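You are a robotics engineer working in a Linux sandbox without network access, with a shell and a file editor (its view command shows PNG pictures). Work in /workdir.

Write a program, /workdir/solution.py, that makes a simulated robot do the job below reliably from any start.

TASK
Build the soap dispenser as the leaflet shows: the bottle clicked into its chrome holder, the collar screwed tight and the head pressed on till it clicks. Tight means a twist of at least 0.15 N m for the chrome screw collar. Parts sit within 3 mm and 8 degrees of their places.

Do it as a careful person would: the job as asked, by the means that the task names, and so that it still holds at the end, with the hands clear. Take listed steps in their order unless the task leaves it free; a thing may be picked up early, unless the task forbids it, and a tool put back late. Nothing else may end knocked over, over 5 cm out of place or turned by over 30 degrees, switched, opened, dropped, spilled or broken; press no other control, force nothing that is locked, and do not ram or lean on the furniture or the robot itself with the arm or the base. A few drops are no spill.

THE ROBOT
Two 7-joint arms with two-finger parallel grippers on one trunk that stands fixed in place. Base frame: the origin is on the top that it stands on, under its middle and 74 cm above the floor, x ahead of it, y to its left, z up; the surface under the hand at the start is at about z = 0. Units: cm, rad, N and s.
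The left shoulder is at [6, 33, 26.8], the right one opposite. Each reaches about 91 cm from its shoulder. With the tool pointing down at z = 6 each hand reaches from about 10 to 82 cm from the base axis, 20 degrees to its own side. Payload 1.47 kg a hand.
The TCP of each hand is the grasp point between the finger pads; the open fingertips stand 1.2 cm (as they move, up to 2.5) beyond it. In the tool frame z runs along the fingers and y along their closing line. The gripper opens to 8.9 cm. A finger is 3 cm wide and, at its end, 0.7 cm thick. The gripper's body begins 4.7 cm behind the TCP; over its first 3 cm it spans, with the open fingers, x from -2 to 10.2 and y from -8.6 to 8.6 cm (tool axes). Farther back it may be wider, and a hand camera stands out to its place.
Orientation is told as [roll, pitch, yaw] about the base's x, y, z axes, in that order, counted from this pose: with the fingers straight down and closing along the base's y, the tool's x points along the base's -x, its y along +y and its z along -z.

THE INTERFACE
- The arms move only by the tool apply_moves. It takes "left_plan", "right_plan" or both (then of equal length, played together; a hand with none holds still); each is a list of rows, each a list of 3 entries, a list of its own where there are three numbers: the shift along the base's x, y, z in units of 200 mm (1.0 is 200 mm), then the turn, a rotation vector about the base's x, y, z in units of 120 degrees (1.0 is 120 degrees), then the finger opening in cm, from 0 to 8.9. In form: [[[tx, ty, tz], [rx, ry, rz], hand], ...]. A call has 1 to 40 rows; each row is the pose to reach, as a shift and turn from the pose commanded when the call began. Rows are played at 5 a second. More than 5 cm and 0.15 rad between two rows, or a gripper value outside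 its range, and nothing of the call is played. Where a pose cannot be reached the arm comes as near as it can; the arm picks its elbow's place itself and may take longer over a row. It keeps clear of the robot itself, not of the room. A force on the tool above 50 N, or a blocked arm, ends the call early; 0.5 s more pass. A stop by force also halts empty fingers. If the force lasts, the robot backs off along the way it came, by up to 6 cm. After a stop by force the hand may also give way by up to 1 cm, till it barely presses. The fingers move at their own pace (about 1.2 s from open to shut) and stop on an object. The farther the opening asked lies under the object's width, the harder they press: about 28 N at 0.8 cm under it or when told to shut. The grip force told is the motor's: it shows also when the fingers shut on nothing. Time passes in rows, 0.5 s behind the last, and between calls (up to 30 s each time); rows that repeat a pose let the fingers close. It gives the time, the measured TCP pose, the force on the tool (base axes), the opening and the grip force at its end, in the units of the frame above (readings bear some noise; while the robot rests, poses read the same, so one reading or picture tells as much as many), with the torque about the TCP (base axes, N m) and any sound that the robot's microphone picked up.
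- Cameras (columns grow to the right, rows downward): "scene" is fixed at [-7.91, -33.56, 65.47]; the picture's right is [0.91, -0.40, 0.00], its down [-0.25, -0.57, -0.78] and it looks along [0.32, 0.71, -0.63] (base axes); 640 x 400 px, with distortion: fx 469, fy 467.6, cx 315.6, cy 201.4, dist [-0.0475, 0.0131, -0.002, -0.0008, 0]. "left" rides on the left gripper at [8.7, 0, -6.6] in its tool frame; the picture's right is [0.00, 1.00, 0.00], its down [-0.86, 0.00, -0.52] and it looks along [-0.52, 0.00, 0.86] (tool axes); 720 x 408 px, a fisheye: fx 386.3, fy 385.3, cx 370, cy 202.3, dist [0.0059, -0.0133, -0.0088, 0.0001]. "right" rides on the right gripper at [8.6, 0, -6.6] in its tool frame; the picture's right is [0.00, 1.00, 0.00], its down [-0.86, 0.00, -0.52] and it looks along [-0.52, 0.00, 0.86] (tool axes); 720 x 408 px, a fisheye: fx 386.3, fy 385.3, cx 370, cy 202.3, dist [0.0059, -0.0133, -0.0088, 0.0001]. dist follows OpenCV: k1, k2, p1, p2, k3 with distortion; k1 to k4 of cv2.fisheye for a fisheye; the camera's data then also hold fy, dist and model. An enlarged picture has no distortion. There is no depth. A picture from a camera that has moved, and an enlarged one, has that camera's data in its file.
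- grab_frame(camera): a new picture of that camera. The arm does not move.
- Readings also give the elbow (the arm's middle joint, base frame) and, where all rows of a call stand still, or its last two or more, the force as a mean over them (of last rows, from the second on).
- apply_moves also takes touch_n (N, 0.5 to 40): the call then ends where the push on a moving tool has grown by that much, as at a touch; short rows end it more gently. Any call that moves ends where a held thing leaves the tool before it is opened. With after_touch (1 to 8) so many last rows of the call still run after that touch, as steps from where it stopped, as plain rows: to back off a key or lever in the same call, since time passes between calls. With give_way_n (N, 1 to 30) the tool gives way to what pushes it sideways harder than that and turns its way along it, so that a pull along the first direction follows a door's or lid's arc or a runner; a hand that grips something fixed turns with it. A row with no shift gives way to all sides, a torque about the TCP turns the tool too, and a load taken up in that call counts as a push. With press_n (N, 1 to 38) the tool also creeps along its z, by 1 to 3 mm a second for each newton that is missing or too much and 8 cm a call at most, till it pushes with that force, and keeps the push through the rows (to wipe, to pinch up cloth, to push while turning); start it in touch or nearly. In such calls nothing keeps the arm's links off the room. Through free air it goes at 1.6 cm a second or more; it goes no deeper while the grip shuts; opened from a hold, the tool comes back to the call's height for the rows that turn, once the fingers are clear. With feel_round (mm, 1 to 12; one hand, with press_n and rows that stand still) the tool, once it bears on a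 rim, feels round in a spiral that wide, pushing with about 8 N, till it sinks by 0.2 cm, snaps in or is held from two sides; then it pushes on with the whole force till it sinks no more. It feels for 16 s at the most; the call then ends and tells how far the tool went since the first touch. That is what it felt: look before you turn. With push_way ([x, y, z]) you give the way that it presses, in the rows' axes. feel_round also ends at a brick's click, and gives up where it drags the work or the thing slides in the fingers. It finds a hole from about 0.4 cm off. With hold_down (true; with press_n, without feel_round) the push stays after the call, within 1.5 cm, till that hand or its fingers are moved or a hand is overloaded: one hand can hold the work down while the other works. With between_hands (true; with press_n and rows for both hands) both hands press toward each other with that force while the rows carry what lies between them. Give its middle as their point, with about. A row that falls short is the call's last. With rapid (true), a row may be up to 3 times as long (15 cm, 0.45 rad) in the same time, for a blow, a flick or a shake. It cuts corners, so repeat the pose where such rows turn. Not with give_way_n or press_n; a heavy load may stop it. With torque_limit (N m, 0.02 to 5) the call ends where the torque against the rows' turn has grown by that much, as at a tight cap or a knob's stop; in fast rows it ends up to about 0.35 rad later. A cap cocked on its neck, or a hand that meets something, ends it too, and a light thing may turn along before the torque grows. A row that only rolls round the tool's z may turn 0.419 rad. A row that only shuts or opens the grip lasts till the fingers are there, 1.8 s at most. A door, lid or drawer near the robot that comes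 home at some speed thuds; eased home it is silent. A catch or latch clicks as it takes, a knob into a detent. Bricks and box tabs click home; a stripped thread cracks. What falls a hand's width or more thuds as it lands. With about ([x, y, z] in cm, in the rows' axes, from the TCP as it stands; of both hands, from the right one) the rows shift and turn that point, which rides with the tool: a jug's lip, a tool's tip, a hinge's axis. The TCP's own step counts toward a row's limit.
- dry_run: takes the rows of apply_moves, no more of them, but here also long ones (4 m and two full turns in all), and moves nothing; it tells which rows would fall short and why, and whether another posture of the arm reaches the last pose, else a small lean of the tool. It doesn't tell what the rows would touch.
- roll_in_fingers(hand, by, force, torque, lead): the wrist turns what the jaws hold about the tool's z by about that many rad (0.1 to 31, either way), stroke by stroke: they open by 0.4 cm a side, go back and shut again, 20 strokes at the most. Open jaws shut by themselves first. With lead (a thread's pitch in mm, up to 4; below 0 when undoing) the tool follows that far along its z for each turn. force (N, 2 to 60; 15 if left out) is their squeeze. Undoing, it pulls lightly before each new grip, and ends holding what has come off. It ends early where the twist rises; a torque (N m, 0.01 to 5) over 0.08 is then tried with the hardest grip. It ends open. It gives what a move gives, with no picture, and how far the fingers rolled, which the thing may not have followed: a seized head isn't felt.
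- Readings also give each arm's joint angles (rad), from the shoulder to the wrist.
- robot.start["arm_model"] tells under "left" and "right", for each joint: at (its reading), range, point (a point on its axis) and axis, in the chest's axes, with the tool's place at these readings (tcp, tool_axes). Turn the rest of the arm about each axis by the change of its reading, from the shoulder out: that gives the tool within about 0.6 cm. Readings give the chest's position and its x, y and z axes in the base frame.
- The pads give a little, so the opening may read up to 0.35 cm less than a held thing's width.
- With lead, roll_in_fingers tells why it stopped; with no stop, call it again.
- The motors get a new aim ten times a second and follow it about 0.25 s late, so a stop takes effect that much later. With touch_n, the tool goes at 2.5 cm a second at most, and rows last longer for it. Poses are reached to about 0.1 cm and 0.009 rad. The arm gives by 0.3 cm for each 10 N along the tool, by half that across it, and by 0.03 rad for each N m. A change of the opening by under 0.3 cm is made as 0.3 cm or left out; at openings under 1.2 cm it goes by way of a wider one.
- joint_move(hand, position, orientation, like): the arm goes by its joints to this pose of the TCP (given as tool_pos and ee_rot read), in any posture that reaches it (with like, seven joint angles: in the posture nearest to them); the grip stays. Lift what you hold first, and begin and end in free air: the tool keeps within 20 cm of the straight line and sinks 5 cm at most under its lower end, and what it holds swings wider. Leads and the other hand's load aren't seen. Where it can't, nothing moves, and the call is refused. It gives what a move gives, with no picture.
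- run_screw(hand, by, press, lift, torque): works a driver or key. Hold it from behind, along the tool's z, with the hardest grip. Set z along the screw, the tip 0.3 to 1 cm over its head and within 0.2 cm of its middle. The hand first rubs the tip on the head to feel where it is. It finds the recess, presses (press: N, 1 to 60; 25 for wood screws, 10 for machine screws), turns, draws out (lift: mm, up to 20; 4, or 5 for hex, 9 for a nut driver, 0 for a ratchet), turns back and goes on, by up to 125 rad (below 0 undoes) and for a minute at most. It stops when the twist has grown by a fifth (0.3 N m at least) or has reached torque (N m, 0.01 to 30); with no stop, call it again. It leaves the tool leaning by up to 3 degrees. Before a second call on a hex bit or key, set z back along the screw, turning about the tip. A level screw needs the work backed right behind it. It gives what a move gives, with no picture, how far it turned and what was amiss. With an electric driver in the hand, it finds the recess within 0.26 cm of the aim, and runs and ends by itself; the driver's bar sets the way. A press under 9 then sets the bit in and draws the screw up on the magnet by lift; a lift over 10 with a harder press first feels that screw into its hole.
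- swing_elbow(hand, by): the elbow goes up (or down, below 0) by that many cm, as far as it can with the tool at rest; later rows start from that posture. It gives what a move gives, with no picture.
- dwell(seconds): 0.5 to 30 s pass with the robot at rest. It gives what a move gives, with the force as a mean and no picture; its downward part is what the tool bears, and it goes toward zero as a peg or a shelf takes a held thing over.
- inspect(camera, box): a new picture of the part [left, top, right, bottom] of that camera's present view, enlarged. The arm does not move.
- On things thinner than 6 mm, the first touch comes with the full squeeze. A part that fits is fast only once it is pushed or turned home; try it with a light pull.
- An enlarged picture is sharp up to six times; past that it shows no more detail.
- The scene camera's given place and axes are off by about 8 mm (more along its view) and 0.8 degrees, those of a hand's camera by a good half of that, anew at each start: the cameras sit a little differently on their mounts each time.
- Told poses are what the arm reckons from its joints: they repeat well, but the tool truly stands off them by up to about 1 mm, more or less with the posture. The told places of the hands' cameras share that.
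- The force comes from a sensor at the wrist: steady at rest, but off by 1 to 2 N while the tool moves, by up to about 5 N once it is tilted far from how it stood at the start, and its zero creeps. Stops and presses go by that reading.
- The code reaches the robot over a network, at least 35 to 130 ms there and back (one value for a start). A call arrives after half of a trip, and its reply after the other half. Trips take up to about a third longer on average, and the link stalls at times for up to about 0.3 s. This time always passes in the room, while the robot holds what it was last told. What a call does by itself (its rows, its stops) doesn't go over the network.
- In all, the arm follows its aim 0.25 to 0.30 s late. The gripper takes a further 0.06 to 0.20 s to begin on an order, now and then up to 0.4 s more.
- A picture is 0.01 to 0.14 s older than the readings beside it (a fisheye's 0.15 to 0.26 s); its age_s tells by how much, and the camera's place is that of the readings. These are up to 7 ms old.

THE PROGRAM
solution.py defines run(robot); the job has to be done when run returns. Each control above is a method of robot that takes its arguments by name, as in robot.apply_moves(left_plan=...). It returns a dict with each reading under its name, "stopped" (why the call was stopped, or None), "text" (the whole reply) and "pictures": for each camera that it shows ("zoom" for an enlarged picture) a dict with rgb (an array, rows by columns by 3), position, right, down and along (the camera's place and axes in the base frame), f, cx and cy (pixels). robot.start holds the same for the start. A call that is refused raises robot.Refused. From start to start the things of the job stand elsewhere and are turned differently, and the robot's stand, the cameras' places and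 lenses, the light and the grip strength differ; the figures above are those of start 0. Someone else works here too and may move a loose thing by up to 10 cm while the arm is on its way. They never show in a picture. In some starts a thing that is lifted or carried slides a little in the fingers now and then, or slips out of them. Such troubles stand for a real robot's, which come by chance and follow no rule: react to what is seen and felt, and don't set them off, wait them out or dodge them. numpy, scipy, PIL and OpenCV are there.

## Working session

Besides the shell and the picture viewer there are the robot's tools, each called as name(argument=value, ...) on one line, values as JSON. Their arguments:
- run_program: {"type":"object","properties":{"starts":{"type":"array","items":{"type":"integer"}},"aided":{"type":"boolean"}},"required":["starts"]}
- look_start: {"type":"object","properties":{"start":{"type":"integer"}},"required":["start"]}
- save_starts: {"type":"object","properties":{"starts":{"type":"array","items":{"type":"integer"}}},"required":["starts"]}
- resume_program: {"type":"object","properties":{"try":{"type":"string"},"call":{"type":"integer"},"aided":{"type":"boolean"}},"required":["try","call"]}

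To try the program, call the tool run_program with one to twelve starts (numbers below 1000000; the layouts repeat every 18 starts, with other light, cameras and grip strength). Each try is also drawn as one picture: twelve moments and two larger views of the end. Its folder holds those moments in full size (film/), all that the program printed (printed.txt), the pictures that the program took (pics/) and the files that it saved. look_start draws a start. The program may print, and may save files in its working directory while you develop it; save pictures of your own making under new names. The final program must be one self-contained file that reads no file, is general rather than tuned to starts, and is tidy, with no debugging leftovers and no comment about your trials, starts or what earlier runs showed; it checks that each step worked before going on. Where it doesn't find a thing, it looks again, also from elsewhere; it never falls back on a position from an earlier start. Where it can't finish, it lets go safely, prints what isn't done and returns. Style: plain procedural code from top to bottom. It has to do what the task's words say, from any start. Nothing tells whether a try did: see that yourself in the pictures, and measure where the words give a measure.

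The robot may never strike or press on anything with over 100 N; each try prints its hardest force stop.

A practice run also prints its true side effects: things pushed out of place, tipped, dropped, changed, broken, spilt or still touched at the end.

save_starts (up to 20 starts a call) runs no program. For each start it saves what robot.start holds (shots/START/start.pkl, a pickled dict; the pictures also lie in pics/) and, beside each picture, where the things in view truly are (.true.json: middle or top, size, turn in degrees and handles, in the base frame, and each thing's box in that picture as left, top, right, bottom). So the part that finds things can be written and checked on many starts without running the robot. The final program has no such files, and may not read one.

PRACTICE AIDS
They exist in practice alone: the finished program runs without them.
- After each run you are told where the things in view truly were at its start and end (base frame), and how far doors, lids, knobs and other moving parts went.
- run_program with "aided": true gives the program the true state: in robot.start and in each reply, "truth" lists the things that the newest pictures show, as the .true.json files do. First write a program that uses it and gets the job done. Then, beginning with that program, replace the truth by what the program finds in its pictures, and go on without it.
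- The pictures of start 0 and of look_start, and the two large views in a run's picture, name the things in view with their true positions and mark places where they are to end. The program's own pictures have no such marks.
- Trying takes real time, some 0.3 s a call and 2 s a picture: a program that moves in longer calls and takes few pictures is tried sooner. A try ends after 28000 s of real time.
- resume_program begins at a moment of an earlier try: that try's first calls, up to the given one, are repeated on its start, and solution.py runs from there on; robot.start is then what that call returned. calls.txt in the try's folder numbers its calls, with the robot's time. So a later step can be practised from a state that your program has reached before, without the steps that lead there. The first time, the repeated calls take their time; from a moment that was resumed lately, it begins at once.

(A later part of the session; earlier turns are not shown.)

```bash
cd /workdir; cat dev/src/d_search.py dev/src/e_arm.py
```

```text
# ---------------------------------------------------------------- finding things

PARTS = ("bottle", "seal", "chamber", "ball", "spring", "piston", "collar", "head")
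ROUND = ("seal", "chamber", "ball", "spring", "piston", "collar")
ON_BOARD = {"ball": frame([-7.0, -2.4, 1.9]), "piston": frame([-4.2, 2.2, 0.8])}

# thing -> the tilts, in degrees, at which it may come to rest; the plainest things first
RESTS = {"holder": (0,), "leaflet": (0,), "board": (0,), "seal": (0, 180), "collar": (0, 90, 150),
         "chamber": (83, 66, 180), "head": (0, 180, 75, -75), "bottle": (90, 0), "piston": (94,),
         "spring": (0, 90), "ball": (0,)}
USUAL_SCORE = {"holder": 0.42, "leaflet": 0.48, "board": 0.46, "seal": 0.6, "collar": 0.44, "chamber": 0.5,
               "head": 0.44, "bottle": 0.26, "piston": 0.45, "spring": 0.38, "ball": 0.3}


def middle_of(name, pose):
    return put(pose, SHAPES[name]["height"] / 2 * UP[None])[..., 0, :]


def resting(name, degrees):
    """The thing's pose at that tilt on the table, with its middle over the origin."""
    pose = frame(axes=turn(degrees * DEGREE * Y))
    points = put(pose, SHAPES[name]["points"])
    return shifted(pose, -points.min(0) - np.ptp(points, axis=0) * [0.5, 0.5, 0])


def floor_under(spots):
    """The height of the table, the board or the holder's tray at these spots."""
    height = np.zeros(len(spots))
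    for name, half, top in (("board", (9.5, 4.5), 0.8), ("holder", (3.7, 3.7), 0.55)):
        if name in places:
            height[(abs(put(inverse(places[name]), spots)[:, :2]) < half).all(1)] = top
    return height


def lies_free(name, pose):
    """Whether the thing is too far from all others to lean or lie on them."""
    if name in ON_BOARD and name not in taken:
        return True
    own = cKDTree(put(pose, SHAPES[name]["skin"])[:, :2])
    others = [put(places[other], SHAPES[other]["skin"]) for other in places if other not in (name, "stand")]
    return all(own.query(points[:, :2], distance_upper_bound=1)[0].min() > 0.3 for points in others)


def polished(name, pose, pictures, shift, angle):
    """A rough pose made exact, after its score. Height and tilt stay unless the pictures say otherwise."""
    def rate(tries, slack):
        return likeness(name, tries, pictures, slack)

    results = []
    for spread, doubt in (([shift, shift, 0, 0, 0, angle], 0), ([shift, shift, 0.5, 0.1, 0.1, angle], 0.03)):
        pose = fit(name, climb(rate, pose, spread, 1.2 * shift, SHAPES[name]["height"] / 2), pictures, spread)
        results.append((rate(pose[None], 0.08)[0] - doubt, pose))
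        if name not in PARTS or lies_free(name, pose):
            break
    return max(results, key=lambda result: result[0])


def guesses(name, degrees, pictures, low, high):
    """Scores and poses of the thing at one tilt, from a search over its turns and an area of the table."""
    rest = resting(name, degrees)
    size = length(put(rest, SHAPES[name]["points"])[:, :2]).max()
    step = 0.25 + 0.07 * size
    spots = np.mgrid[low[0]:high[0]:step, low[1]:high[1]:step, 0:1].reshape(3, -1).T
    spots[:, 2] = floor_under(spots)
    busy = np.full(len(spots), 100 * (name == "leaflet"))
    for picture in pictures:
        points = put(to_camera(picture), spots + 1.5 * UP)
        row, column, shown = in_view(picture, points)
        busy += shown * np.where(picture["gap"][row, column] * points[:, 2] < min(size, 4) * picture["f"], 1, -2)
    spots = spots[busy > 0]
    turns = np.arange(0, np.pi if name == "holder" else 2 * np.pi, 1.7 * step / size)
    if name in ROUND and degrees % 180 == 0:
        turns = turns[:1]
    if name == "leaflet":
        turns = turns[np.sin(turns) < -0.8]
    turned = yawed(turns) @ rest
    rough = np.array([likeness(name, shifted(one, spots), pictures, step, 24) for one in turned])
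    which, where = np.unravel_index(np.argsort(-rough, axis=None)[:3000], rough.shape)
    poses = shifted(turned[which], spots[where])
    scores = likeness(name, poses, pictures, step)
    found = []
    while len(found) < 8 and scores.max(initial=0) > 0.1:
        best = scores.argmax()
        found.append(polished(name, poses[best], pictures, step, step / size))
        alike = np.cos(turns[which] - turns[which[best]]) > 0.5
        scores[alike & (length(spots[where] - spots[where[best]]) < 0.8 + size / 4)] = 0
    return found


def cover_thing(pictures, name):
    """Marks what a known thing hides, and its edges as explained."""
    for picture in pictures:
        pose, shape = to_camera(picture) @ places[name], SHAPES[name]
        points = put(pose, shape["points"][visible_edges(shape, inverse(pose)[:3, 3])])
        for spot in pixels(picture, points[in_view(picture, points)[2]]):
            cv2.circle(picture["weight"], np.int32(spot).tolist(), 4 if name in PARTS else 5, 0.25, -1)
        nearness, rim = (0.3, 15) if name == "leaflet" else (1, 1)
        cover(picture, nearness * put(pose, shape["faces"]), rim)


def find_bags(pictures):
    """Balls that enclose the large, strongly coloured things other than the board."""
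    spots = np.mgrid[-9:70:2, -85:85:2, 0:1].reshape(3, -1).T * 1.0
    votes = np.zeros(len(spots))
    for picture in pictures:
        shade = np.log(cv2.blur(np.float32(picture["rgb"]), (5, 5)) + 10)
        coloured = np.uint8(np.ptp(shade - np.median(shade[picture["gap"] > 20], axis=0), axis=2) > 0.55)
        for operation, width in ((cv2.MORPH_OPEN, 15), (cv2.MORPH_CLOSE, 61), (cv2.MORPH_OPEN, 61)):
            coloured = cv2.morphologyEx(coloured, operation, np.ones((width, width), np.uint8))
        row, column, shown = in_view(picture, put(to_camera(picture), spots + 7 * UP))
        shown &= np.isinf(picture["depth"][row, column])
        votes += shown * (coloured[row, column] - 0.45)
    if "board" in places:
        votes *= length(spots - places["board"][:3, 3]) > 15
    return np.array([(x, y, z, 2.8) for x, y, _ in spots[votes > 0] for z in (2, 6.5, 11)]).reshape(-1, 4)


# ---------------------------------------------------------------- readings and plain moves

def call(control, **arguments):
    reply = getattr(state["robot"], control)(**arguments)
    state.update(reply)
    state["sounds"] += re.findall("snap|pop", str(reply.get("heard")))
    return reply


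def tool(hand):
    return frame(state[hand + "_tool_pos"], Rotation.from_euler("xyz", state[hand + "_ee_rot"]).as_matrix() @ FINGERS_DOWN)


def joints(hand):
    return np.array(state[hand + "_joint angles"])


def other_than(hand):
    return "left" if hand == "right" else "right"


def play(hand, shift, turning, count, rest=0, **options):
    """Plays even rows to a shift and turn, and more rows at rest; tells why they ended early, if they did."""
    rows = [[(share * shift / 20).tolist(), (share * turning / (120 * DEGREE)).tolist(), float(openings[hand])]
            for share in np.minimum(1, np.arange(1, count + rest + 1) / count)]
    return call("apply_moves", **{hand + "_plan": rows}, **options)["stopped"]


def move(hand, pose, step=2.0, **options):
    """Moves the tool along a straight line."""
    now = tool(hand)
    shift, turning = (pose - now)[:3, 3], turn_vector(pose[:3, :3] @ now[:3, :3].T)
    return play(hand, shift, turning, min(36, 1 + int(max(length(shift) / step, length(turning) / 0.1))), **options)


def grip(hand, opening, **options):
    if opening != openings[hand]:
        openings[hand] = opening
        play(hand, STILL, STILL, 1, **options)


def look(hand, point=None, half=0.0, box=(166, 0, 574, 408)):
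    """An enlarged picture: of the box, or of what lies within 'half' of the point."""
    if point is not None:
        lens, ray = state["lenses"][hand], put(inverse(tool(hand) @ mounts[hand]), point[None])[0]
        spot = [lens["cx"], lens["cy"]] + unit(ray[:2]) * lens["f"] * np.arctan2(length(ray[:2]), ray[2])
        side = int(np.clip(2 * lens["f"] * half / length(ray), 130, 408))
        left, top = np.clip(spot - side / 2, 0, [720 - side, 408 - side]).astype(int).tolist()
        box = left, top, left + side, top + side
    raw = call("inspect", camera=hand, box=list(box))["pictures"]["zoom"]
    return prepared(raw, hand, tool(hand), state[hand + "_opening"])


# ---------------------------------------------------------------- the arms among the things

def chain(hand, angles):
    """For rows of joint angles: the tool's poses, and a point and the axis of each joint."""
    model = state["arm_model"][hand]
    pose = frame(np.tile(state["chest position"], (len(angles), 1)), np.transpose(state["chest axes"]))
    points, axes = [], []
    for point, axis, angle in zip(np.array(model["point"]), unit(np.array(model["axis"])), (angles - model["at"]).T):
        points.append(put(pose, point[None])[:, 0])
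        axes.append(pose[:, :3, :3] @ axis)
        turned = turn(np.outer(angle, axis))
        pose = pose @ frame(point - turned @ point, turned)
    return pose @ frame(model["tcp"], np.transpose(model["tool_axes"])), np.stack(points, 1), np.stack(axes, 1)


def solve(hand, poses, angles):
    """Joint angles for the tool poses, from the given ones on, and whether they reach them."""
    low, high = np.transpose(state["arm_model"][hand]["range"])
    freedom = np.tile([1, 1, 0.4, 1, 1, 1, 1], (len(angles), 1))
    for _ in range(30):
        reached, points, axes = chain(hand, angles)
        miss = np.c_[(poses - reached)[:, :3, 3] / 25, turn_vector((poses @ inverse(reached))[:, :3, :3])]
        slope = np.concatenate([np.cross(axes, reached[:, None, :3, 3] - points) / 25, axes], 2) * freedom[..., None]
        step = freedom * (slope @ np.linalg.solve(slope.swapaxes(1, 2) @ slope + 0.002 * np.eye(6), miss[..., None]))[..., 0]
        angles = np.clip(angles + step / np.maximum(1, 2 * abs(step).max(1))[:, None], low + 0.04, high - 0.04)
    return angles, length(miss) < 0.004


def postures(hand, poses):
    """The easiest joint angles for each tool pose, and their strain: infinite where it is out of reach."""
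    wrists = put(poses, -25 * UP[None])[:, 0] - [6, 33 * SIDE[hand], 0]
    seeds = np.array([[0, 0, 0, 1.8, twist, 1.3, roll] for twist in (-0.7, 0.7) for roll in (-2, 0, 2)])
    seeds = seeds[:, None] + np.outer(-SIDE[hand] * np.arctan2(wrists[:, 1], wrists[:, 0]), np.eye(7)[0])
    angles, reached = solve(hand, np.tile(poses, (len(seeds), 1, 1)), seeds.reshape(-1, 7))
    spare = abs(angles[..., None] - state["arm_model"][hand]["range"]).min(2)
    strain = np.square(angles) @ [0.05, 0.1, 0.3, 0, 0.05, 0, 0.01] + (0.4 - spare).clip(0).sum(1)
    strain = np.where(reached, strain + (0.4 - abs(np.sin(angles[:, 5]))).clip(0), np.inf).reshape(len(seeds), -1)
    return angles.reshape(seeds.shape)[strain.argmin(0), np.arange(len(poses))], strain.min(0)


def with_radius(points, radius):
    return np.concatenate([points, np.full(points.shape[:-1] + (1,), radius)], -1)


def arm_balls(hand, angles):
    """For rows of joint angles: the tool's poses, and balls that enclose the arm from wrist to shoulder."""
    poses, points, axes = chain(hand, angles)
    shoulder, upper, elbow, wrist = points[:, 1:5].swapaxes(0, 1)
    lower = wrist + axes[:, 4] * ((elbow - wrist) * axes[:, 4]).sum(1)[:, None]
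    links = ((wrist, lower, 9, 6), (elbow, elbow, 1, 9), (upper, shoulder, 6, 7.5))
    return poses, np.concatenate([with_radius(np.linspace(a, b, n, axis=1), r) for a, b, n, r in links], 1)


def parking(hand):
    return frame([26, 45 * SIDE[hand], 45], turn((np.pi + 0.55 * SIDE[hand]) * UP) @ FINGERS_DOWN)


def obstacles(hand, without=None):
    """Balls (x, y, z, radius) on the things and, if a hand is given, on the other arm."""
    balls = [state["bags"]]
    if hand:
        pose, arm = arm_balls(other_than(hand), joints(other_than(hand))[None])
        balls += [arm[0], with_radius(put(pose[0], np.array([[0, 0, -1], [3, 0, -9], [0, 0, -21]])), 9)]
    for name, place in places.items():
        if name not in (without, held.get("name")):
            balls.append(with_radius(put(place, SHAPES[name]["skin"]), {"leaflet": 1.5, "stand": 0.3}.get(name, 0.03)))
    return np.vstack(balls)


def hand_gaps(poses, opening, balls, floor=0.0):
    """The room round the fingers at each tool pose; the hand's body needs three times as much."""
    low, high = np.float32(hand_boxes(opening).swapaxes(0, 1))
    middle, half = (high + low) / 2, (high - low) / 2
    heights = np.minimum(put(poses, middle), put(poses, middle * [1, -1, 1]))[..., 2]
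    gaps = heights - abs(poses[:, 2, :3]) @ half.T - floor
    centres, radii = np.float32(balls[:, :3].T), np.float32(balls[:, 3])
    for gap, back in zip(gaps, np.float32(inverse(poses))):
        if gap.min() > 0 and len(balls):
            points = back[:3, :3] @ centres + back[:3, 3:]
            points[1] = abs(points[1])
            near = (abs(points - np.float32([[2.7], [0], [-13]])) - radii < np.float32([[13], [11], [18]])).all(0)
            outside = (abs(points[:, near] - middle[..., None]) - half[..., None]).clip(0)
            gap[:] = np.minimum(gap, (np.sqrt(np.square(outside).sum(1)) - radii[near]).min(1, initial=9))
    return np.minimum(gaps[:, :3].min(1), gaps[:, 3:].min(1) / 3)


def load_points():
    """Some points of the held part in the tool frame, or None."""
    if not held:
        return None
    points = SHAPES[held["name"]]["skin"]
    return put(held["pose"], points[spaced(points, 1.2)])


def robot_gaps(hand, angles, opening, balls, load=None):
    """The room round the hand, the arm and the points of a load, for rows of joint angles."""
    poses, arms = arm_balls(hand, angles)
    body = np.concatenate([arms[:, :13], with_radius(put(poses, np.array([[2, 0, -7], [0, 0, -22]])), 9)], 1)
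    gaps = np.minimum(hand_gaps(poses, opening, np.vstack([balls, [6, 33 * SIDE[hand], 27, 8.5]])),
                      (np.minimum(body[..., :2] - state["room"][0], state["room"][1] - body[..., :2]).min(2)
                       - body[..., 3]).min(1) / 3)
    tall = balls[(balls[:, 2] > 7) & (length(balls[:, :2] - [6, 33 * SIDE[hand]]) > 7)]
    for k, arm in enumerate(arms[:, :13]):
        gaps[k] = min(gaps[k], (cdist(arm[:, :3], tall[:, :3]) - arm[:, 3:] - tall[:, 3]).min() / 3,
                      (arm[:, 2] - arm[:, 3] - 7).min() / 3)
        if load is not None:
            points = put(poses[k], load)
            gaps[k] = min(gaps[k], points[:, 2].min(), (cdist(points, balls[:, :3]) - balls[:, 3]).min())
    return gaps


def lifted(hand, angles):
    """Joint angles that hold the tool higher up and well in front of the shoulder."""
    pose, base = chain(hand, angles[None])[0][0], np.array([6, 33 * SIDE[hand], 0])
    out = (pose[:3, 3] - base) * [1, 1, 0]
    spots = [np.minimum(base + unit(out) * max(length(out), 27) + z * UP, [far, 99, 99])
             for z, far in ((18, 99), (30, 40), (42, 32))]
    found, reached = solve(hand, frame(spots, pose[:3, :3]), np.tile(angles, (3, 1)))
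    return list(found[reached])


def leg_cost(hand, start, end, balls, load):
    """The cost of a move by the joints: long, swerving and narrow ways cost more, blocked ones infinitely."""
    path = np.linspace(start, end, 6 + int(10 * abs(end - start).max()))
    spots = chain(hand, path)[0][:, :3, 3]
    swerve = length(spots - np.linspace(spots[0], spots[-1], len(path))).max()
    if swerve > 17 or spots[:, 2].min() < min(spots[0, 2], spots[-1, 2]) - 4:
        return np.inf
    gaps = robot_gaps(hand, path, state[hand + "_opening"], balls, load)
    if gaps.min() < min(0.6, 0.8 * gaps[0] - 0.1, 1.1 * gaps[0] - 0.1, max(0.8 * gaps[-1], 0.05)):
        return np.inf
    return 1 + length(end - start) + 0.5 * length(np.diff(spots, axis=0)) @ (2 - gaps[1:]).clip(0)


def travel(hand, pose, posture):
    """Takes the tool to a pose in free air, by the cheapest clear way over some lifted postures."""
    balls, start = obstacles(hand), joints(hand)
    load = load_points() if held.get("hand") == hand else None
    above = lifted(hand, start) + lifted(hand, posture)
    stops = [start, posture, *above, *lifted(hand, (start + posture) / 2)[1:], np.array([0, -0.3, 0, 1.9, 0, 1.5, 0])]
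    costs = np.full((len(stops), len(stops)), np.inf)
    known = np.eye(len(stops), dtype=bool)
    costs[~known] = (1 + cdist(stops, stops))[~known]
    here = 0
    while here != 1:
        total, onward = dijkstra(costs.T, indices=1, return_predecessors=True)
        if np.isinf(total[here]):
            raise RuntimeError(f"the {hand} arm has no clear way")
        route = [here]
        while route[-1] != 1:
            route.append(onward[route[-1]])
        unchecked = [leg for leg in zip(route, route[1:]) if not known[leg]]
        for a, b in unchecked:
            known[a, b], costs[a, b] = True, leg_cost(hand, stops[a], stops[b], balls, load)
        if unchecked:
            continue
        aim = pose if route[1] == 1 else chain(hand, stops[route[1]][None])[0][0]
        try:
            reply = call("joint_move", hand=hand, position=aim[:3, 3].tolist(), like=stops[route[1]].tolist(),
                         orientation=Rotation.from_matrix(aim[:3, :3] @ FINGERS_DOWN).as_euler("xyz").tolist())
        except state["robot"].Refused:
            costs[here, route[1]] = np.inf
            continue
        if reply["stopped"]:
            raise RuntimeError(reply["stopped"])
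        here = route[1]


def in_reach(hand, pose, by_rows=False):
    """Whether the robot itself holds that the tool can get there."""
    now = tool(hand)
    row = [((pose - now)[:3, 3] / 20).tolist(), (turn_vector(pose[:3, :3] @ now[:3, :3].T) / (120 * DEGREE)).tolist()]
    text = state["robot"].dry_run(**{hand + "_plan": [row + [float(openings[hand])]]})["text"]
    return "every row is in reach" in text or (not by_rows and "another posture of the arm reaches" in text)


def go_to_any(hand, poses, costs=0.0):
    """Travels to the handiest of the tool poses and gives its index."""
    angles, strain = postures(hand, poses)
    costs = costs + strain + 0.04 * length(angles - joints(hand))
    balls = obstacles(hand)
    for k in np.argsort(costs)[:np.isfinite(costs).sum()]:
        if robot_gaps(hand, angles[k:k + 1], state[hand + "_opening"], balls)[0] > 0.4:
            try:
                travel(hand, poses[k], angles[k])
                return k
            except RuntimeError as error:
                if "no clear way" not in str(error):
                    raise
    raise RuntimeError(f"the {hand} arm cannot get there")


def park(hand):
    """Raises the hand out of the other one's way."""
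    if length((parking(hand) - tool(hand))[:3, 3]) > 1:
        travel(hand, parking(hand), state["parked"][hand])


def view_from(hand, point, distance, leans=(0,)):
    """Brings the camera to where it looks at the point, leaning by one of these angles from straight down."""
    park(other_than(hand))
    leaning = frame(axes=turn(np.outer(np.pi + np.array(leans), X))) @ frame(-distance * UP)
    cameras = frame(point) @ yawed(np.arange(12) * np.pi / 6)[None] @ leaning[:, None]
    go_to_any(hand, cameras.reshape(-1, 4, 4) @ inverse(mounts[hand]), np.repeat(np.arange(len(leans)), 12))
```

```bash
cd /workdir; cat dev/src/f_scene.py dev/src/g_plan.py
```

```text
# ---------------------------------------------------------------- the survey

def nearest_hand(point):
    return "left" if point[1] > 0 else "right"


def calibrate(hand):
    """Finds the hand's camera mount, and gives the pictures of the fingers that it rests on."""
    pictures = []
    for opening, box in ((1.8, (250, 168, 490, 408)), (4.5, (250, 168, 490, 408)), (8.9, (166, 0, 574, 408))):
        grip(hand, opening)
        pictures.append(look(hand, box=box))
    if fit_mount(hand, pictures) < 0.2:
        mounts[hand] = CAMERA_MOUNT
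        raise RuntimeError(f"the {hand} camera does not show the fingers")
    return pictures


def best_guess(name, pictures, low, high, enough=0.85):
    """The score and pose of the likeliest sighting in an area, or None. Refuted sightings are left out."""
    best = 0.0, None
    for degrees in RESTS[name]:
        for score, pose in guesses(name, degrees, pictures, low, high):
            doubts = sum(length(middle_of(name, pose) - spot) < 1.5 for other, spot in refuted if other == name)
            best = max(best, (score * 0.6 ** doubts, pose), key=lambda guess: guess[0])
        if best[0] > enough * USUAL_SCORE[name]:
            break
    return best


def true_up(pictures, finger_pictures, things):
    """Corrects both camera mounts so that all pictures agree on the things."""
    fingers = [(picture, finger_shape(picture["opening"])) for picture in finger_pictures]

    def moved(change):
        return {name: nudged(pose, step) for (name, pose), step in zip({**mounts, **things}.items(), change.reshape(-1, 6))}

    def sightings(change):
        poses = moved(change)
        return ([(p, shape, inverse(poses[p["hand"]])) for p, shape in fingers]
                + [(p, SHAPES[name], inverse(p["tool"] @ poses[p["hand"]]) @ poses[name]) for p in pictures for name in things])

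    spread = [0.1, 0.1, 0.1, 0.01, 0.01, 0.01] * 2 + [1, 1, 0, 0, 0, 0.03] * len(things)
    poses = moved(adjust(sightings, spread, np.geomspace(0.8, 0.02, 24)))
    mounts.update({hand: poses[hand] for hand in SIDE})


def work_area(ahead=27):
    """Opposite corners of the part of the table round the holder."""
    x, y = places["holder"][:2, 3]
    return (1, y - 46), (x + ahead, y + 46)


def read_survey(pictures, finger_pictures):
    """Enters into 'places' all that the pictures show of the things not yet built in."""
    for name in set(places) - {"stand", "holder", "leaflet", *built}:
        del places[name]
    if finger_pictures:
        things = {name: best_guess(name, pictures, (8, -60), (55, 60)) for name in ("holder", "seal", "collar")}
        true_up(pictures, finger_pictures, {name: pose for name, (score, pose) in things.items() if score > 0.25})
    for name in places:
        cover_thing(pictures, name)
    for name in RESTS:
        if name in places:
            continue
        if name == "holder":
            score, pose = best_guess(name, pictures, (8, -45), (50, 45))
        elif name in ON_BOARD and name not in taken and "board" in places:
            score, pose = 1, places["board"] @ ON_BOARD[name]
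        else:
            score, pose = best_guess(name, pictures, *work_area(45 if name == "leaflet" else 30))
        if score > 0.45 * USUAL_SCORE[name]:
            places[name] = pose
            cover_thing(pictures, name)
        elif name in ("holder", "leaflet"):
            raise RuntimeError(f"the {name} is not in sight")
        if name == "board":
            state["bags"] = find_bags(pictures)
            for picture in pictures:
                cover_balls(picture, state["bags"])
    x, y = places["holder"][:2, 3]
    state["room"] = np.array([[-50, y - 86], [x + 42, y + 95]])


def survey():
    """Looks over the whole table with both hands, each time from somewhat other places."""
    pictures, finger_pictures = [], []
    first = "holder" not in places
    for hand, side in SIDE.items():
        for x, y in ((27, 46), (33, 26), (27, 7)):
            grip(hand, 8.9)
            view_from(hand, np.array([x, y * side, 0]) + (not first) * random.uniform(-4, 4, 3) * [1, 1, 0], 52, (0, 0.2))
            pictures.append(look(hand))
        if first:
            finger_pictures += calibrate(hand)
    for picture in pictures:
        cover_hand(picture)
    read_survey(pictures, finger_pictures)


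# ---------------------------------------------------------------- choosing a grasp

# part -> the bands by which it may be gripped, the best first: low end, high end and width
BANDS = {"bottle": [(0.5, 8.5, 5.8)], "seal": [(0.6, 0.9, 3.8)], "chamber": [(6.4, 10.6, 2.22), (2.5, 5.6, 0.53)],
         "ball": [(0.5, 0.6, 1.1)], "spring": [(0.1, 2.5, 1.58)], "piston": [(1.8, 5.75, 1.0)],
         "collar": [(0.0, 2.35, 4.55)], "head": [(2.52, 2.66, 3.12)]}

# part -> how far under its width the fingers are told to close
SQUEEZE = {"bottle": 0.8, "seal": 0.3, "chamber": 0.8, "ball": 0.5, "spring": 0.4, "piston": 0.8,
           "collar": 0.85, "head": 0.8}

# part -> the height up to which the fingers must leave it free, so that it can go in
FREE_END = {"bottle": 3.9, "seal": 0.3, "chamber": 6.2, "ball": 0.0, "spring": 0.85, "piston": 2.3,
            "collar": -0.5, "head": -1.0}

# part -> heights of its lowest point: where it first meets the dispenser, where it is let go, and at home
HEIGHTS = {"bottle": (3.9, 0.6, 0.52), "seal": (11.9, 11.8, 11.32), "chamber": (12.2, 6.2, 1.53),
           "ball": (12.7, 12.7, 8.15), "spring": (12.55, 11.85, 8.5), "piston": (12.55, 10.6, 10.6),
           "collar": (17.4, 11.0, 10.3), "head": (17.4, 17.2, 16.27)}


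def equal_poses(name, pose):
    """All poses in which the part looks as it does in this one, in steps of 15 degrees."""
    if name in ROUND:
        axis = UP if name == "ball" else pose[:3, 2] * (-1 if name == "spring" and pose[2, 2] < 0 else 1)
        level = unit(np.cross(axis, X) if abs(axis[2]) > 0.99 else np.cross(UP, axis))
        pose = frame(middle_of(name, pose) - axis * SHAPES[name]["height"] / 2, np.c_[np.cross(level, axis), level, axis])
    poses = pose @ yawed(np.arange(0, 360, {"head": 360, "bottle": 90}.get(name, 15)) * DEGREE)
    if name == "spring" and tilt(pose) > 1:
        poses = np.concatenate([poses, poses @ frame(2.6 * UP, FINGERS_DOWN)])
    return poses


def holds(name, band, axes, free):
    """Poses of the part between the pads that leave its lower end free, and how firm each is."""
    low, high, width = band
    tip = fingertip(width)
    spots = np.mgrid[-4:4.1:0.125, 0:1, tip - 3:tip + 3.5:0.1].reshape(3, -1).T
    poses = frame(spots - axes[:, 2] * (low + high) / 2, axes)
    x, _, z = put(poses, np.outer(np.linspace(low, high, 30), UP)).T
    inset = np.minimum(1.46 - abs(x), 1.87 - abs(z - tip + 2))
    firm = ((inset > 0.08).mean(0) * max(1, (high - low) / 2.6)).clip(0, 1) * (inset.max(0) / 0.3).clip(0, 1)
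    good = (firm > 0.3) & (put(inverse(poses), np.array([[-1.5, 0, tip], [1.5, 0, tip]]))[..., 2].min(1) > free)
    firm *= 0.75 + 0.25 * inset.max(0).clip(0, 1) - 0.05 * abs(x[inset.argmax(0), range(len(spots))])
    poses, firm = poses[good], firm[good]
    wider = SHAPES[name]["points"] @ axes.T
    wider = wider[abs(wider[:, 1]) > width / 2 + 0.05] * [1, 0, 1]
    x, _, z = (poses[:, None, :3, 3] + wider[spaced(wider, 0.15)]).T
    room = np.maximum(abs(x) - 1.5, z - tip).min(0, initial=0.3)
    firm = (firm + room) * (room > 0.12)
    order = np.argsort(-firm)[:np.count_nonzero(firm)]
    order = order[np.sort(spaced(poses[order, :3, 3] * [0.3, 0, 1], 0.009 * np.sqrt(len(order))))]
    return poses[order], firm[order]


def lean(poses):
    """How far the fingers point away from straight down."""
    return np.pi - tilt(poses)


def worth_of(gap):
    return 1.5 * np.clip(gap, 0, 0.35) + 0.1 * np.clip(gap, 0, 1.5) - 9 * (gap < 0.1)


def grasps(name, band, goals, free, balls):
    """Rows (merit, tool pose, part in the tool frame) of the grasps that have room and can serve a goal."""
    width, own = band[2], with_radius(SHAPES[name]["skin"], 0)
    starts, found = equal_poses(name, places[name]), []
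    balls = balls[length(balls[:, :3] - places[name][:3, 3]) < 30]
    for pitch, spin in np.mgrid[-130:131:10, 0:360:15 if name == "head" else 360].reshape(2, -1).T * DEGREE:
        axes = turn(-pitch * Y) @ FINGERS_DOWN @ turn(spin * UP)
        back = frame(axes=axes.T)
        here, there = (ends[(lean(ends @ back) < 1.6) & (abs((ends @ back)[:, 2, 1]) < 0.55)]
                       for ends in (starts, goals))
        poses, firm = holds(name, band, axes, free) if len(here) and len(there) else ((), ())
        if not len(poses):
            continue
        room = 2 * hand_gaps(inverse(poses), width + 1, own, -99)
        merit = firm + room.clip(0, 0.35) - 0.4 * lean(there @ back).min() ** 2 + 0.2 * min(pitch, 0)
        tools, merit = inverse(poses[room > 0.15]), merit[room > 0.15]
        for start in here:
            over_table = hand_gaps(start @ tools, width, own[:0])
            hope, best = merit + worth_of(over_table), (-3, 0)
            for k in np.argsort(-hope):
                if hope[k] > best[0] + 0.03:
                    gap = hand_gaps(start @ tools[k:k + 1], width + 1, balls)[0]
                    best = max(best, (min(hope[k], merit[k] + worth_of(gap)), k))
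            if best[0] > -3:
                pose = start @ tools[best[1]]
                found.append((best[0] - 0.4 * lean(pose) ** 2, pose, inverse(tools[best[1]])))
    return sorted(found, key=lambda row: -row[0])[:400]


def way_out(hand, name, opening, pose, posture, grasp, balls):
    """A clear straight shift away from a grasp, and the posture at its end; or None."""
    back, axis = -pose[:3, 2], (pose @ grasp)[:3, 2]
    out = unit((pose[:3, 3] - [6, 33 * SIDE[hand], 0]) * [1, 1, 0])
    near = balls[length(balls[:, :3] - pose[:3, 3]) < 20]
    for way in unit(np.array([UP, UP + back, back, UP + 0.5 * out, UP + X, UP + axis, 0.5 * UP + axis,
                              0.2 * UP + axis, UP - axis])):
        path = shifted(pose, np.outer([0, 0.5, 1, 1.5, 2, 3, 4, 5, 6, 7, 8], way))
        angles, reached = solve(hand, path, np.tile(posture, (len(path), 1)))
        if way[2] < 0.1 or not reached.all() or robot_gaps(hand, angles, opening, balls).min() < 0.06:
            continue
        gaps = np.array([(cdist(moved, near[:, :3]) - near[:, 3]).min(initial=9)
                         for moved in put(path @ grasp, SHAPES[name]["skin"])])
        if gaps[2:].min() > min(0.2, gaps[0] - 0.03 + 0.1 * (gaps[0] < 0.1)) and gaps[-1] > 0.6:
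            return 8 * way, angles[-1]
    return None


def hover(name):
    """How far above the place where it is let go a part is brought first."""
    return HEIGHTS[name][0] - HEIGHTS[name][1] + 4


def landing(hand, name, opening, grasp, goals, balls):
    """The handiest of the goals for a part that is held so: its cost, the tool's pose there and the posture above."""
    poses = goals @ inverse(grasp)
    above, strain = postures(hand, shifted(poses, hover(name) * UP))
    below, reached = solve(hand, poses, above)
    strain = np.where(reached, strain + 0.02 * length(above - joints(hand)), np.inf)
    best = np.inf, None, None
    for k in np.argsort(strain):
        if strain[k] < best[0]:
            gap = robot_gaps(hand, np.linspace(below[k], above[k], 3), opening, balls)
            cost = strain[k] + (0.4 - gap[0]).clip(0) + 0.4 * (2 - gap[2]).clip(0)
            if gap.min() > 0.08 and cost < best[0] and in_reach(hand, poses[k]):
                best = cost, poses[k], above[k]
    return best


def best_plan(name, width, rows, goals):
    """The best of these grasps by which either hand can bring the part to one of the goals, or None."""
    balls, opening = {hand: obstacles(hand, name) for hand in SIDE}, width + 1
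    options, plans = [], []
    for hand in SIDE if rows else ():
        angles, strain = postures(hand, np.array([row[1] for row in rows]))
        strain += 0.03 * length(angles - joints(hand))
        options += [(row[0] - 0.25 * s, hand, a, *row[1:]) for row, a, s in zip(rows, angles, strain) if s < np.inf]
    for merit, hand, posture, pose, grasp in sorted(options, key=lambda option: -option[0]):
        if robot_gaps(hand, posture[None], opening, balls[hand])[0] < 0.06:
            continue
        out = way_out(hand, name, opening, pose, posture, grasp, balls[hand])
        if out and in_reach(hand, pose) and in_reach(hand, shifted(pose, out[0])):
            cost = landing(hand, name, opening, grasp, goals, balls[hand])[0]
            if cost < np.inf:
                plans.append(dict(merit=merit - 0.25 * cost, hand=hand, width=width, pose=pose, grasp=grasp,
                                  way=out[0], posture=out[1]))
        if len(plans) == 3:
            break
    return max(plans, key=lambda plan: plan["merit"], default=None)


def plan_grasp(name, goals, free):
    """A plan to bring the part to one of the goals, or None. Firm grasps come first, then roomier ones."""
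    for band in BANDS[name]:
        for margin in (0, 0.5):
            rows = grasps(name, band, goals, free, obstacles(None, name) + [0, 0, 0, margin])
            plan = best_plan(name, band[2], rows, goals)
            if plan:
                return plan
    return None


def in_dispenser(height):
    """The pose of a part at that height over the holder, the head's nozzle toward the robot."""
    holder = places["holder"]
    return shifted(holder, height * UP) @ yawed(0 if holder[0, 1] > 0 else np.pi)


def free_places(name):
    """Poses of the part at rest on a few open stretches of the table, its top never toward the leaflet."""
    low, high = work_area(18)
    spots = np.mgrid[20:high[0]:2, low[1]:high[1]:2, 0:1].reshape(3, -1).T * 1.0
    balls = np.vstack([obstacles(None, name), with_radius(in_dispenser(15)[:3, 3], 3)])
    room = (cdist(spots[:, :2], balls[:, :2]) - balls[:, 3] - 0.5 * balls[:, 2].clip(0, 22)).min(1)
    spots = spots[np.argsort(0.03 * length(spots - places[name][:3, 3]) - room.clip(0, 10))]
    spots = [spots[0], spots[(length(spots - spots[0]) > 20).argmax()]]
    poses = yawed(np.arange(12) * np.pi / 6) @ resting(name, RESTS[name][0])
    if RESTS[name][0]:
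        poses = np.concatenate([poses, poses @ yawed(np.pi)])
    return np.concatenate([shifted(poses[poses[:, 0, 2] < 0.3], spot + 0.05 * UP) for spot in spots])
```

```bash
cd /workdir; cat dev/src/h_handle.py dev/src/i_steps.py
```

```text
# ---------------------------------------------------------------- close looks

def size_of(name):
    return length(SHAPES[name]["points"] - SHAPES[name]["height"] / 2 * UP).max()


def look_past_hand(hand, point=None, half=0.0):
    """A picture in which all is marked that the hand and its load hide."""
    picture = cover_hand(look(hand, point, half))
    if held:
        cover(picture, put(inverse(mounts[hand]) @ held["pose"], SHAPES[held["name"]]["faces"]), 15)
    return picture


def is_clear(hand, path):
    """Whether the tool can follow these poses from where it is."""
    angles, reached = solve(hand, path, np.tile(joints(hand), (len(path), 1)))
    gaps = robot_gaps(hand, angles, state[hand + "_opening"], obstacles(hand), load_points())
    return reached.all() and gaps.min() > min(0.5, 0.9 * gaps[0]) and in_reach(hand, path[-1], True)


def close_pictures(hand, name):
    """Two pictures of a thing: from here, and after a level step to where the camera is most nearly over it."""
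    pictures, middle = [look_past_hand(hand)], middle_of(name, places[name])
    steps = np.mgrid[-12:13:2, -12:13:2, 0:1].reshape(3, -1).T
    cameras = shifted(tool(hand), steps) @ mounts[hand]
    merit = (matches(pictures[0], SHAPES[name], inverse(cameras) @ places[name], 1)[1]
             + 2 * unit(cameras[:, :3, 3] - middle)[:, 2] - 0.02 * abs(length(steps) - 6))
    for step in steps[np.argsort(-merit)[:40:2]]:
        if is_clear(hand, shifted(tool(hand), np.linspace(STILL, step, 6))):
            glide(hand, shifted(tool(hand), step))
            break
    pictures.append(look_past_hand(hand, middle, size_of(name) + 2))
    for other in set(places) - {name, held.get("name")}:
        cover_thing(pictures, other)
    return pictures


def find_near(name, pictures):
    """Seeks a loose part where it was last seen, then farther round, and notes its place."""
    spot = middle_of(name, places[name])
    found = [polished(name, places[name], pictures, 0.3, 0.1)]
    for reach, needed in ((3.5, 0.8), (13, 0.55)):
        found.append(best_guess(name, pictures, spot[:2] - reach, spot[:2] + reach, 1.5))
        score, pose = max(found, key=lambda guess: guess[0])
        if score > needed * USUAL_SCORE[name]:
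            places[name] = pose
            return
    refuted.append((name, spot))
    lose(name, "is not where it was seen")


def refit_neighbours(name, pictures):
    for other in neighbours(name):
        places[other] = fit(other, places[other], pictures, [0.2, 0.2, 0, 0, 0, 0.04])


def neighbours(name):
    """The loose parts within 4 cm of this one, the nearest first."""
    points = {other: put(places[other], SHAPES[other]["skin"]) for other in loose_parts()}
    gaps = {other: cdist(points[other], points[name]).min() for other in points if other != name}
    return [other for other in sorted(gaps, key=gaps.get) if gaps[other] < 4]


def loose_parts():
    return [name for name in PARTS if name in places and name not in built]


def lose(name, why):
    """Forgets the part's place, so that it is sought anew."""
    held.clear()
    taken.add(name)
    del places[name]
    raise RuntimeError(f"the {name} {why}")


# ---------------------------------------------------------------- taking and setting down

def glide(hand, pose, step=2.0, **options):
    """A straight move that nothing should stop."""
    stopped = move(hand, pose, step, **options)
    if stopped and not held and "left the tool" in stopped:
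        stopped = move(hand, pose, step, **options)
    feel_load()
    if stopped:
        raise RuntimeError(stopped)


def feel_load():
    """Notices when the held part is no longer in the fingers."""
    if held and (state[held["hand"] + "_gripper_force"] < 4 or state[held["hand"] + "_opening"] < held["width"] - 0.4):
        lose(held["name"], "has slipped out of the fingers")


def back_off():
    """Returns a hand that is among the things to where it came from."""
    if state["way back"]:
        hand, pose = state["way back"]
        state["way back"] = None
        glide(hand, pose, 1.0)


def park_both():
    back_off()
    for hand in SIDE:
        park(hand)


def nearest_to(pose, poses):
    return poses[abs(poses - pose)[:, :3, :3].sum((1, 2)).argmin()]


def close_in(name, plan):
    """Goes to the planned grasp by way of a close look; tells whether the part lies as the plan has it."""
    hand, opening = plan["hand"], plan["width"] + 1
    grip(hand, opening)
    travel(hand, shifted(plan["pose"], plan["way"]), plan["posture"])
    pictures = close_pictures(hand, name)
    find_near(name, pictures)
    refit_neighbours(name, pictures)
    pose = nearest_to(plan["pose"], equal_poses(name, places[name]) @ inverse(plan["grasp"]))
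    change, path = abs(pose - plan["pose"]), shifted(pose, np.linspace(STILL, plan["way"], 12))
    if change[:3, 3].max() > 1.5 or change[:3, :3].max() > 0.2 or hand_gaps(path, opening, obstacles(hand, name)).min() < 0.04:
        return False
    state["way back"] = hand, path[-1]
    glide(hand, path[-1])
    for k in (3, 1, 0):
        if move(hand, path[k], 0.4, touch_n=5) and move(hand, path[k], 0.1, touch_n=4):
            break
    if length((tool(hand) - pose)[:3, 3]) > 0.3:
        raise RuntimeError(f"the hand met something on its way to the {name}")
    picture = look_past_hand(hand, middle_of(name, places[name]), size_of(name) + 1)
    return likeness(name, places[name][None], [picture], 0.15)[0] > 0.3 * USUAL_SCORE[name]


def pick_up(name, goals, free):
    """Lifts the part in a grasp that serves one of the goals; tells whether there is such a grasp."""
    for _ in range(4):
        park_both()
        plan = plan_grasp(name, goals, free)
        if not plan:
            return False
        if close_in(name, plan):
            break
    else:
        raise RuntimeError(f"the {name} does not lie as it seemed to")
    hand, width = plan["hand"], plan["width"]
    pose = nearest_to(plan["grasp"], inverse(tool(hand)) @ equal_poses(name, places[name]))
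    grip(hand, max(width - SQUEEZE[name], 0.2))
    if abs(state[hand + "_opening"] - width + 0.05) > 0.25 or state[hand + "_gripper_force"] < 4:
        grip(hand, width + 1.0)
        raise RuntimeError(f"the fingers did not take the {name}")
    held.update(hand=hand, name=name, width=width, pose=shifted(pose, -middle_of(name, pose) * Y), goals=goals)
    taken.add(name)
    if move(hand, shifted(tool(hand), plan["way"] / 2), 0.4, touch_n=10):
        feel_load()
        let_go()
        raise RuntimeError(f"the {name} is caught on something")
    back_off()
    return True


def measure_load():
    """Finds how the part lies in the fingers now: it may have slid or swung between the pads."""
    hand, name, before = held["hand"], held["name"], held["pose"]
    axes, stiffness = tool(hand), 50 if name == "bottle" else 5
    pictures = [cover_hand(look(hand, middle_of(name, axes @ before), size_of(name) + 1.5))]

    def rate(tries, slack):
        slide = length(middle_of(name, tries) - middle_of(name, before))
        swing = length((tries - before)[:, :3, 2])
        return likeness(name, axes @ tries, pictures, slack) - 0.06 * np.sqrt(slide + stiffness * swing)

    def exact(pose, spread):
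        return inverse(axes) @ fit(name, axes @ pose, pictures, spread, 0.08, axes)

    changes = np.mgrid[-1.5:1.55:0.1, 0:1, -0.8:1.55:0.1, 0:1, -0.35:0.36:0.05, 0:1].reshape(6, -1).T
    tries = nudged(before, changes, SHAPES[name]["height"] / 2)
    tries = [exact(pose, [0.1, 0.03, 0.1, 0, 0.05 / stiffness, 0]) for pose in tries[np.argsort(-rate(tries, 0.08))[:16:2]]]
    tries = np.array([exact(before, [0.1, 0.03, 0.02, 0, 0.025 / stiffness, 0])] + tries)
    held["pose"] = tries[rate(tries, 0.025).argmax()]


def carry():
    """Brings the held part over the handiest of its goals, and gives that goal."""
    hand, name = held["hand"], held["name"]
    measure_load()
    _, pose, posture = landing(hand, name, held["width"] + 1, held["pose"], held["goals"], obstacles(hand))
    if pose is None:
        raise RuntimeError(f"the {name} cannot be brought to its place as it is held")
    travel(hand, shifted(pose, hover(name) * UP), posture)
    state["way back"] = hand, tool(hand)
    return pose @ held["pose"]


def let_go():
    hand, width = held["hand"], held["width"]
    places[held["name"]] = tool(hand) @ held["pose"]
    held.clear()
    grip(hand, width + 0.5)
    grip(hand, width + 1)


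def set_down():
    """Puts the held part on an open stretch of the table."""
    hand = held["hand"]
    held["goals"] = free_places(held["name"])
    goal = carry()
    measure_load()
    pose = goal @ inverse(held["pose"])
    glide(hand, shifted(pose, 3 * UP))
    move(hand, shifted(pose, -0.1 * UP), 0.15, touch_n=3)
    feel_load()
    let_go()
    back_off()


def set_aside(name):
    """Moves a part to an open stretch of the table; tells whether a hand could get at it."""
    goals = free_places(name)
    if not pick_up(name, goals, 0.2 if tilt(goals[0]) < 1 else -9):
        return False
    set_down()
    return True


def blocks_holder(name):
    points = put(inverse(places["holder"]) @ places[name], SHAPES[name]["skin"])
    return abs(points[:, :2]).max(1).min() < 3.2


def fetch(name):
    """Takes up the part so that it can go in. What hinders that, or the part itself, is put elsewhere first."""
    goals = equal_poses(name, in_dispenser(HEIGHTS[name][1]))
    for _ in range(8):
        blocking = [other for other in loose_parts() if other != name and not built and blocks_holder(other)]
        wanted = blocking[0] if blocking else name
        if set_aside(wanted) if blocking else pick_up(name, goals, FREE_END[name]):
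            if held:
                return
        elif state["studied"] != wanted:
            study(wanted)
        else:
            state["studied"] = None
            if not any(set_aside(other) for other in [wanted] + neighbours(wanted)):
                break
    raise RuntimeError(f"no hand can get at the {name}")


def study(name):
    """Takes a nearer look at a loose part."""
    spot, state["studied"] = middle_of(name, places[name]), name
    hand = with_either_hand(spot, lambda hand: view_from(hand, spot, 28, (0, 0.3, 0.6)))
    pictures = close_pictures(hand, name)
    find_near(name, pictures)
    refit_neighbours(name, pictures)


def with_either_hand(spot, action):
    """Does the action with the hand that has the spot in easier reach, or else the other; gives the hand."""
    first, second = sorted(SIDE, key=lambda hand: abs(length(spot[:2] - [6, 33 * SIDE[hand]]) - 38))
    try:
        action(first)
        return first
    except RuntimeError:
        action(second)
        return second


# ---------------------------------------------------------------- putting a part in

# part -> the thing that it is aimed at, and the hardest push on it while it is in the fingers
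ENTRIES = {"bottle": ("holder", 8), "seal": ("holder", 3), "chamber": ("seal", 3), "ball": ("chamber", 3),
           "spring": ("chamber", 3), "piston": ("chamber", 28), "collar": ("piston", 3), "head": ("piston", 38)}


def height_of(hand):
    return tool(hand)[2, 3]


def tips_at(hand):
    return height_of(hand) - fingertip(openings[hand])


def press(hand, force, done):
    """Pushes down ever harder, giving way to the sides, till done() or up to that force; then eases off."""
    pushes = []
    for push in range(3, force + 1, 5):
        play(hand, STILL, STILL, 6, press_n=push, give_way_n=1, push_way=[0, 0, -1])
        if done():
            break
        pushes.append(push)
    for push in reversed(pushes):
        play(hand, STILL, STILL, 3, press_n=push, give_way_n=1, push_way=[0, 0, -1])


def aim(hand, name):
    """The point on the table under the top of a built-in thing, as this hand sees it from where it is."""
    pictures = close_pictures(hand, name)
    lean_by = 0.03 * (name == "piston")
    spread = [0.2, 0.2, 0.05, lean_by, lean_by, 0.01 * (name == "holder")]
    pose = climb(lambda tries, slack: likeness(name, tries, pictures, slack), places[name], spread, 0.25)
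    pose = fit(name, pose, pictures, spread, 0.1)
    if likeness(name, pose[None], pictures, 0.08)[0] > 0.1:
        places[name] = pose
    return put(places[name], SHAPES[name]["height"] * UP[None])[0] * [1, 1, 0]


def lower(goal):
    """Lowers the held part to its goal, feeling round wherever it is stopped; tells whether it got there."""
    hand, name = held["hand"], held["name"]
    pose, force = goal @ inverse(held["pose"]), ENTRIES[name][1]
    clicks = state["sounds"].count("snap")

    def arrived():
        if name == "head":
            return state["sounds"].count("snap") > clicks and height_of(hand) < pose[2, 3] + 0.45
        return height_of(hand) < pose[2, 3] + (1.5 if name == "bottle" else 0.3)

    for gap in (1.5, 0.8, 0.4):
        move(hand, shifted(pose, (HEIGHTS[name][0] - HEIGHTS[name][1] + gap) * UP), 0.5, touch_n=4)
    for k in range(12 if force < 10 else 2):
        aside = shifted(pose, 0.08 * np.sqrt(k) * turn(2.4 * k * UP) @ X)
        if k:
            move(hand, shifted(tool(hand), 0.6 * UP))
            move(hand, shifted(aside, (height_of(hand) - 0.3 - pose[2, 3]) * UP))
        move(hand, aside, 0.12, touch_n=3)
        feel_load()
        if not arrived():
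            press(hand, force, arrived)
            feel_load()
        if arrived():
            return True
    return False


def put_in(name):
    """Brings the held part into the dispenser and lets it go there."""
    hand, goal = held["hand"], carry()
    above = tool(hand)
    for _ in range(3):
        spot = aim(hand, ENTRIES[name][0])
        goal = nearest_to(goal, equal_poses(name, in_dispenser(0)))
        goal[:3, 3] = spot + HEIGHTS[name][1] * UP
        glide(hand, above)
        measure_load()
        above = shifted(goal @ inverse(held["pose"]), hover(name) * UP)
        state["way back"] = hand, above
        if lower(goal):
            let_go()
            if name == "chamber":
                grip(hand, 4.6)
            back_off()
            return
        glide(hand, shifted(tool(hand), (above[2, 3] - height_of(hand)) * UP), 0.5)
    raise RuntimeError(f"the {name} does not go in")


# ---------------------------------------------------------------- making each part fast

def stand_over(height, opening):
    """Brings a hand, fingers down, to 4 cm over that height of the dispenser; gives the hand."""
    poses = in_dispenser(height + 6.5) @ yawed(np.arange(24) * np.pi / 12) @ frame(axes=FINGERS_DOWN)

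    def go(hand):
        park(other_than(hand))
        grip(hand, opening)
        go_to_any(hand, poses)
        state["way back"] = hand, tool(hand)

    return with_either_hand(poses[0, :3, 3], go)


def see_on_dispenser(hand, name):
    """Finds the part about where it was let go, and notes its place."""
    pictures = close_pictures(hand, name)
    spread = [0.15, 0.15, 0.3, 0.03, 0.03, 0.05]
    height = SHAPES[name]["height"] / 2
    pose = climb(lambda tries, slack: likeness(name, tries, pictures, slack), places[name], spread, 0.3, height)
    places[name] = fit(name, pose, pictures, spread, 0.1)
    if likeness(name, places[name][None], pictures, 0.08)[0] < 0.3 * USUAL_SCORE[name]:
        state["placed"] = False
        lose(name, "is not on the dispenser")


def come_down(hand, spot, height):
    """Sets the tool straight over a spot and lowers it till the fingertips are at that height."""
    pose = tool(hand)
    pose[:3, :3] = turn(np.cross(pose[:3, 2], -UP)) @ pose[:3, :3]
    pose[:2, 3] = spot[:2]
    glide(hand, pose)
    state["way back"] = hand, pose
    for gap in (1.0, 0.4, 0):
        move(hand, shifted(pose, (height + gap + fingertip(openings[hand]) - pose[2, 3]) * UP), 0.5, touch_n=4)


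def press_on(hand, spot, height, force, done):
    """Presses the fingertips on what stands at about that height; gives the height that it has afterwards."""
    come_down(hand, spot, height + 0.4)
    move(hand, shifted(tool(hand), -1.2 * UP), 0.1, touch_n=3)
    press(hand, force, done)
    top = tips_at(hand)
    back_off()
    return top


def bottle_is_clicked():
    return state["sounds"][-1:] == ["snap"]


def click_bottle():
    hand = stand_over(12, 2.6)
    see_on_dispenser(hand, "bottle")
    top = press_on(hand, places["holder"][:3, 3], 12.2, 38, bottle_is_clicked)
    return bottle_is_clicked() and abs(top - 11.9) < 0.3


def seat_seal():
    hand = stand_over(12.7, 2.0)
    see_on_dispenser(hand, "seal")
    return abs(press_on(hand, places["seal"][:3, 3], 12.8, 38, lambda: tips_at(hand) < 12.25) - 12.15) < 0.25


def seat_chamber():
    places["chamber"] = in_dispenser(HEIGHTS["chamber"][2])
    hand = stand_over(16, 2.0)
    see_on_dispenser(hand, "chamber")
    return abs(press_on(hand, places["seal"][:3, 3], 12.6, 13, lambda: False) - 12.45) < 0.25


def see_in_bore(name):
    spot = in_dispenser(12.5)[:3, 3]
    hand = with_either_hand(spot, lambda hand: (grip(hand, 8.9), view_from(hand, spot, 19)))
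    picture = look(hand, spot, 2)
    return True


def seat_piston():
    hand = stand_over(17.4, 0.0)
    see_on_dispenser(hand, "piston")
    return abs(places["piston"][2, 3] - HEIGHTS["piston"][2]) < 0.3


def roll(hand, angle, **options):
    return play(hand, STILL, angle * UP, 1 + int(abs(angle) / (0.2 if options else 0.35)), **options)


def screw_collar():
    """Turns the collar on, stroke by stroke, till it takes twice the twist that counts as tight."""
    hand = stand_over(17.4, 5.6)
    see_on_dispenser(hand, "collar")
    come_down(hand, middle_of("collar", places["collar"]), 11.5)
    middle = tool(hand)
    rolled = middle @ yawed(np.linspace(0, -1.5, 7))
    back = max(k for k in range(7) if k == 0 or is_clear(hand, rolled[:k + 1]))
    on = max(k for k in range(7) if k == 0 or is_clear(hand, middle @ yawed(np.linspace(0, 0.25 * k, k + 1))))
    stroke, twist = 0.25 * (back + on), 0.0
    for _ in range(int(25 / max(stroke, 0.5))):
        start = rolled[back].copy()
        roll(hand, turn_vector((middle @ inverse(tool(hand)))[:3, :3])[2] + 0.25 * back)
        move(hand, start)
        zero = state[hand + "_moment"][2]
        grip(hand, 3.7)
        if roll(hand, -stroke, press_n=4, give_way_n=1, torque_limit=0.1):
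            for _ in range(14):
                roll(hand, -0.02)
                twist = state[hand + "_moment"][2] - zero
                if twist > 0.3:
                    break
        grip(hand, 5.6)
        if twist > 0.3:
            break
    roll(hand, turn_vector((middle @ inverse(tool(hand)))[:3, :3])[2])
    back_off()
    places["collar"] = in_dispenser(HEIGHTS["collar"][2])
    see_on_dispenser(hand, "collar")
    return twist > 0.3 and places["collar"][2, 3] < HEIGHTS["collar"][2] + 0.3


def check_head():
    hand = stand_over(19.1, 0.0)
    see_on_dispenser(hand, "head")
    return places["head"][2, 3] < HEIGHTS["head"][2] + 0.3


FINISH = {"bottle": click_bottle, "seal": seat_seal, "chamber": seat_chamber, "ball": lambda: see_in_bore("ball"),
          "spring": lambda: see_in_bore("spring"), "piston": seat_piston, "collar": screw_collar, "head": check_head}


def build_in(name):
    if not state["placed"]:
        if name not in places:
            survey()
        if name not in places:
            raise RuntimeError(f"the {name} is not in sight")
        fetch(name)
        put_in(name)
        state["placed"] = True
    done = FINISH[name]()
    state["placed"] = False
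    if not done:
        raise RuntimeError(f"the {name} is not home")
    places[name] = in_dispenser(HEIGHTS[name][2])
    built.append(name)


# ---------------------------------------------------------------- the job

def begin(robot):
    state.update(robot.start, robot=robot, lenses=robot.start["pictures"], sounds=[], bags=np.zeros((0, 4)),
                 room=np.array([[-50, -60], [75, 70]]), placed=False, studied=None)
    state["way back"] = None
    state["parked"] = {hand: postures(hand, parking(hand)[None])[0][0] for hand in SIDE}
    places["stand"] = EYE
    for hand in SIDE:
        mounts[hand], openings[hand] = CAMERA_MOUNT, 8.9


def raise_hands():
    for hand in SIDE:
        move(hand, shifted(tool(hand), max(0, 42 - height_of(hand)) * UP), touch_n=15)
    for hand in sorted(SIDE, key=lambda hand: -SIDE[hand] * tool(hand)[1, 3]):
        park(hand)


def tidy_up():
    """After a mishap: draws the hand back and puts down what it still holds."""
    feel_load()
    back_off()
    if held:
        set_down()


def run(robot):
    begin(robot)
    for _ in range(4):
        try:
            tidy_up()
            if "holder" not in places:
                raise_hands()
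            for name in PARTS[len(built):]:
                build_in(name)
            park_both()
            print("The dispenser is built.")
            return
        except (RuntimeError, robot.Refused) as trouble:
            print("Trying again:", trouble)
    print("Not done:", ", ".join(PARTS[len(built):]))
```

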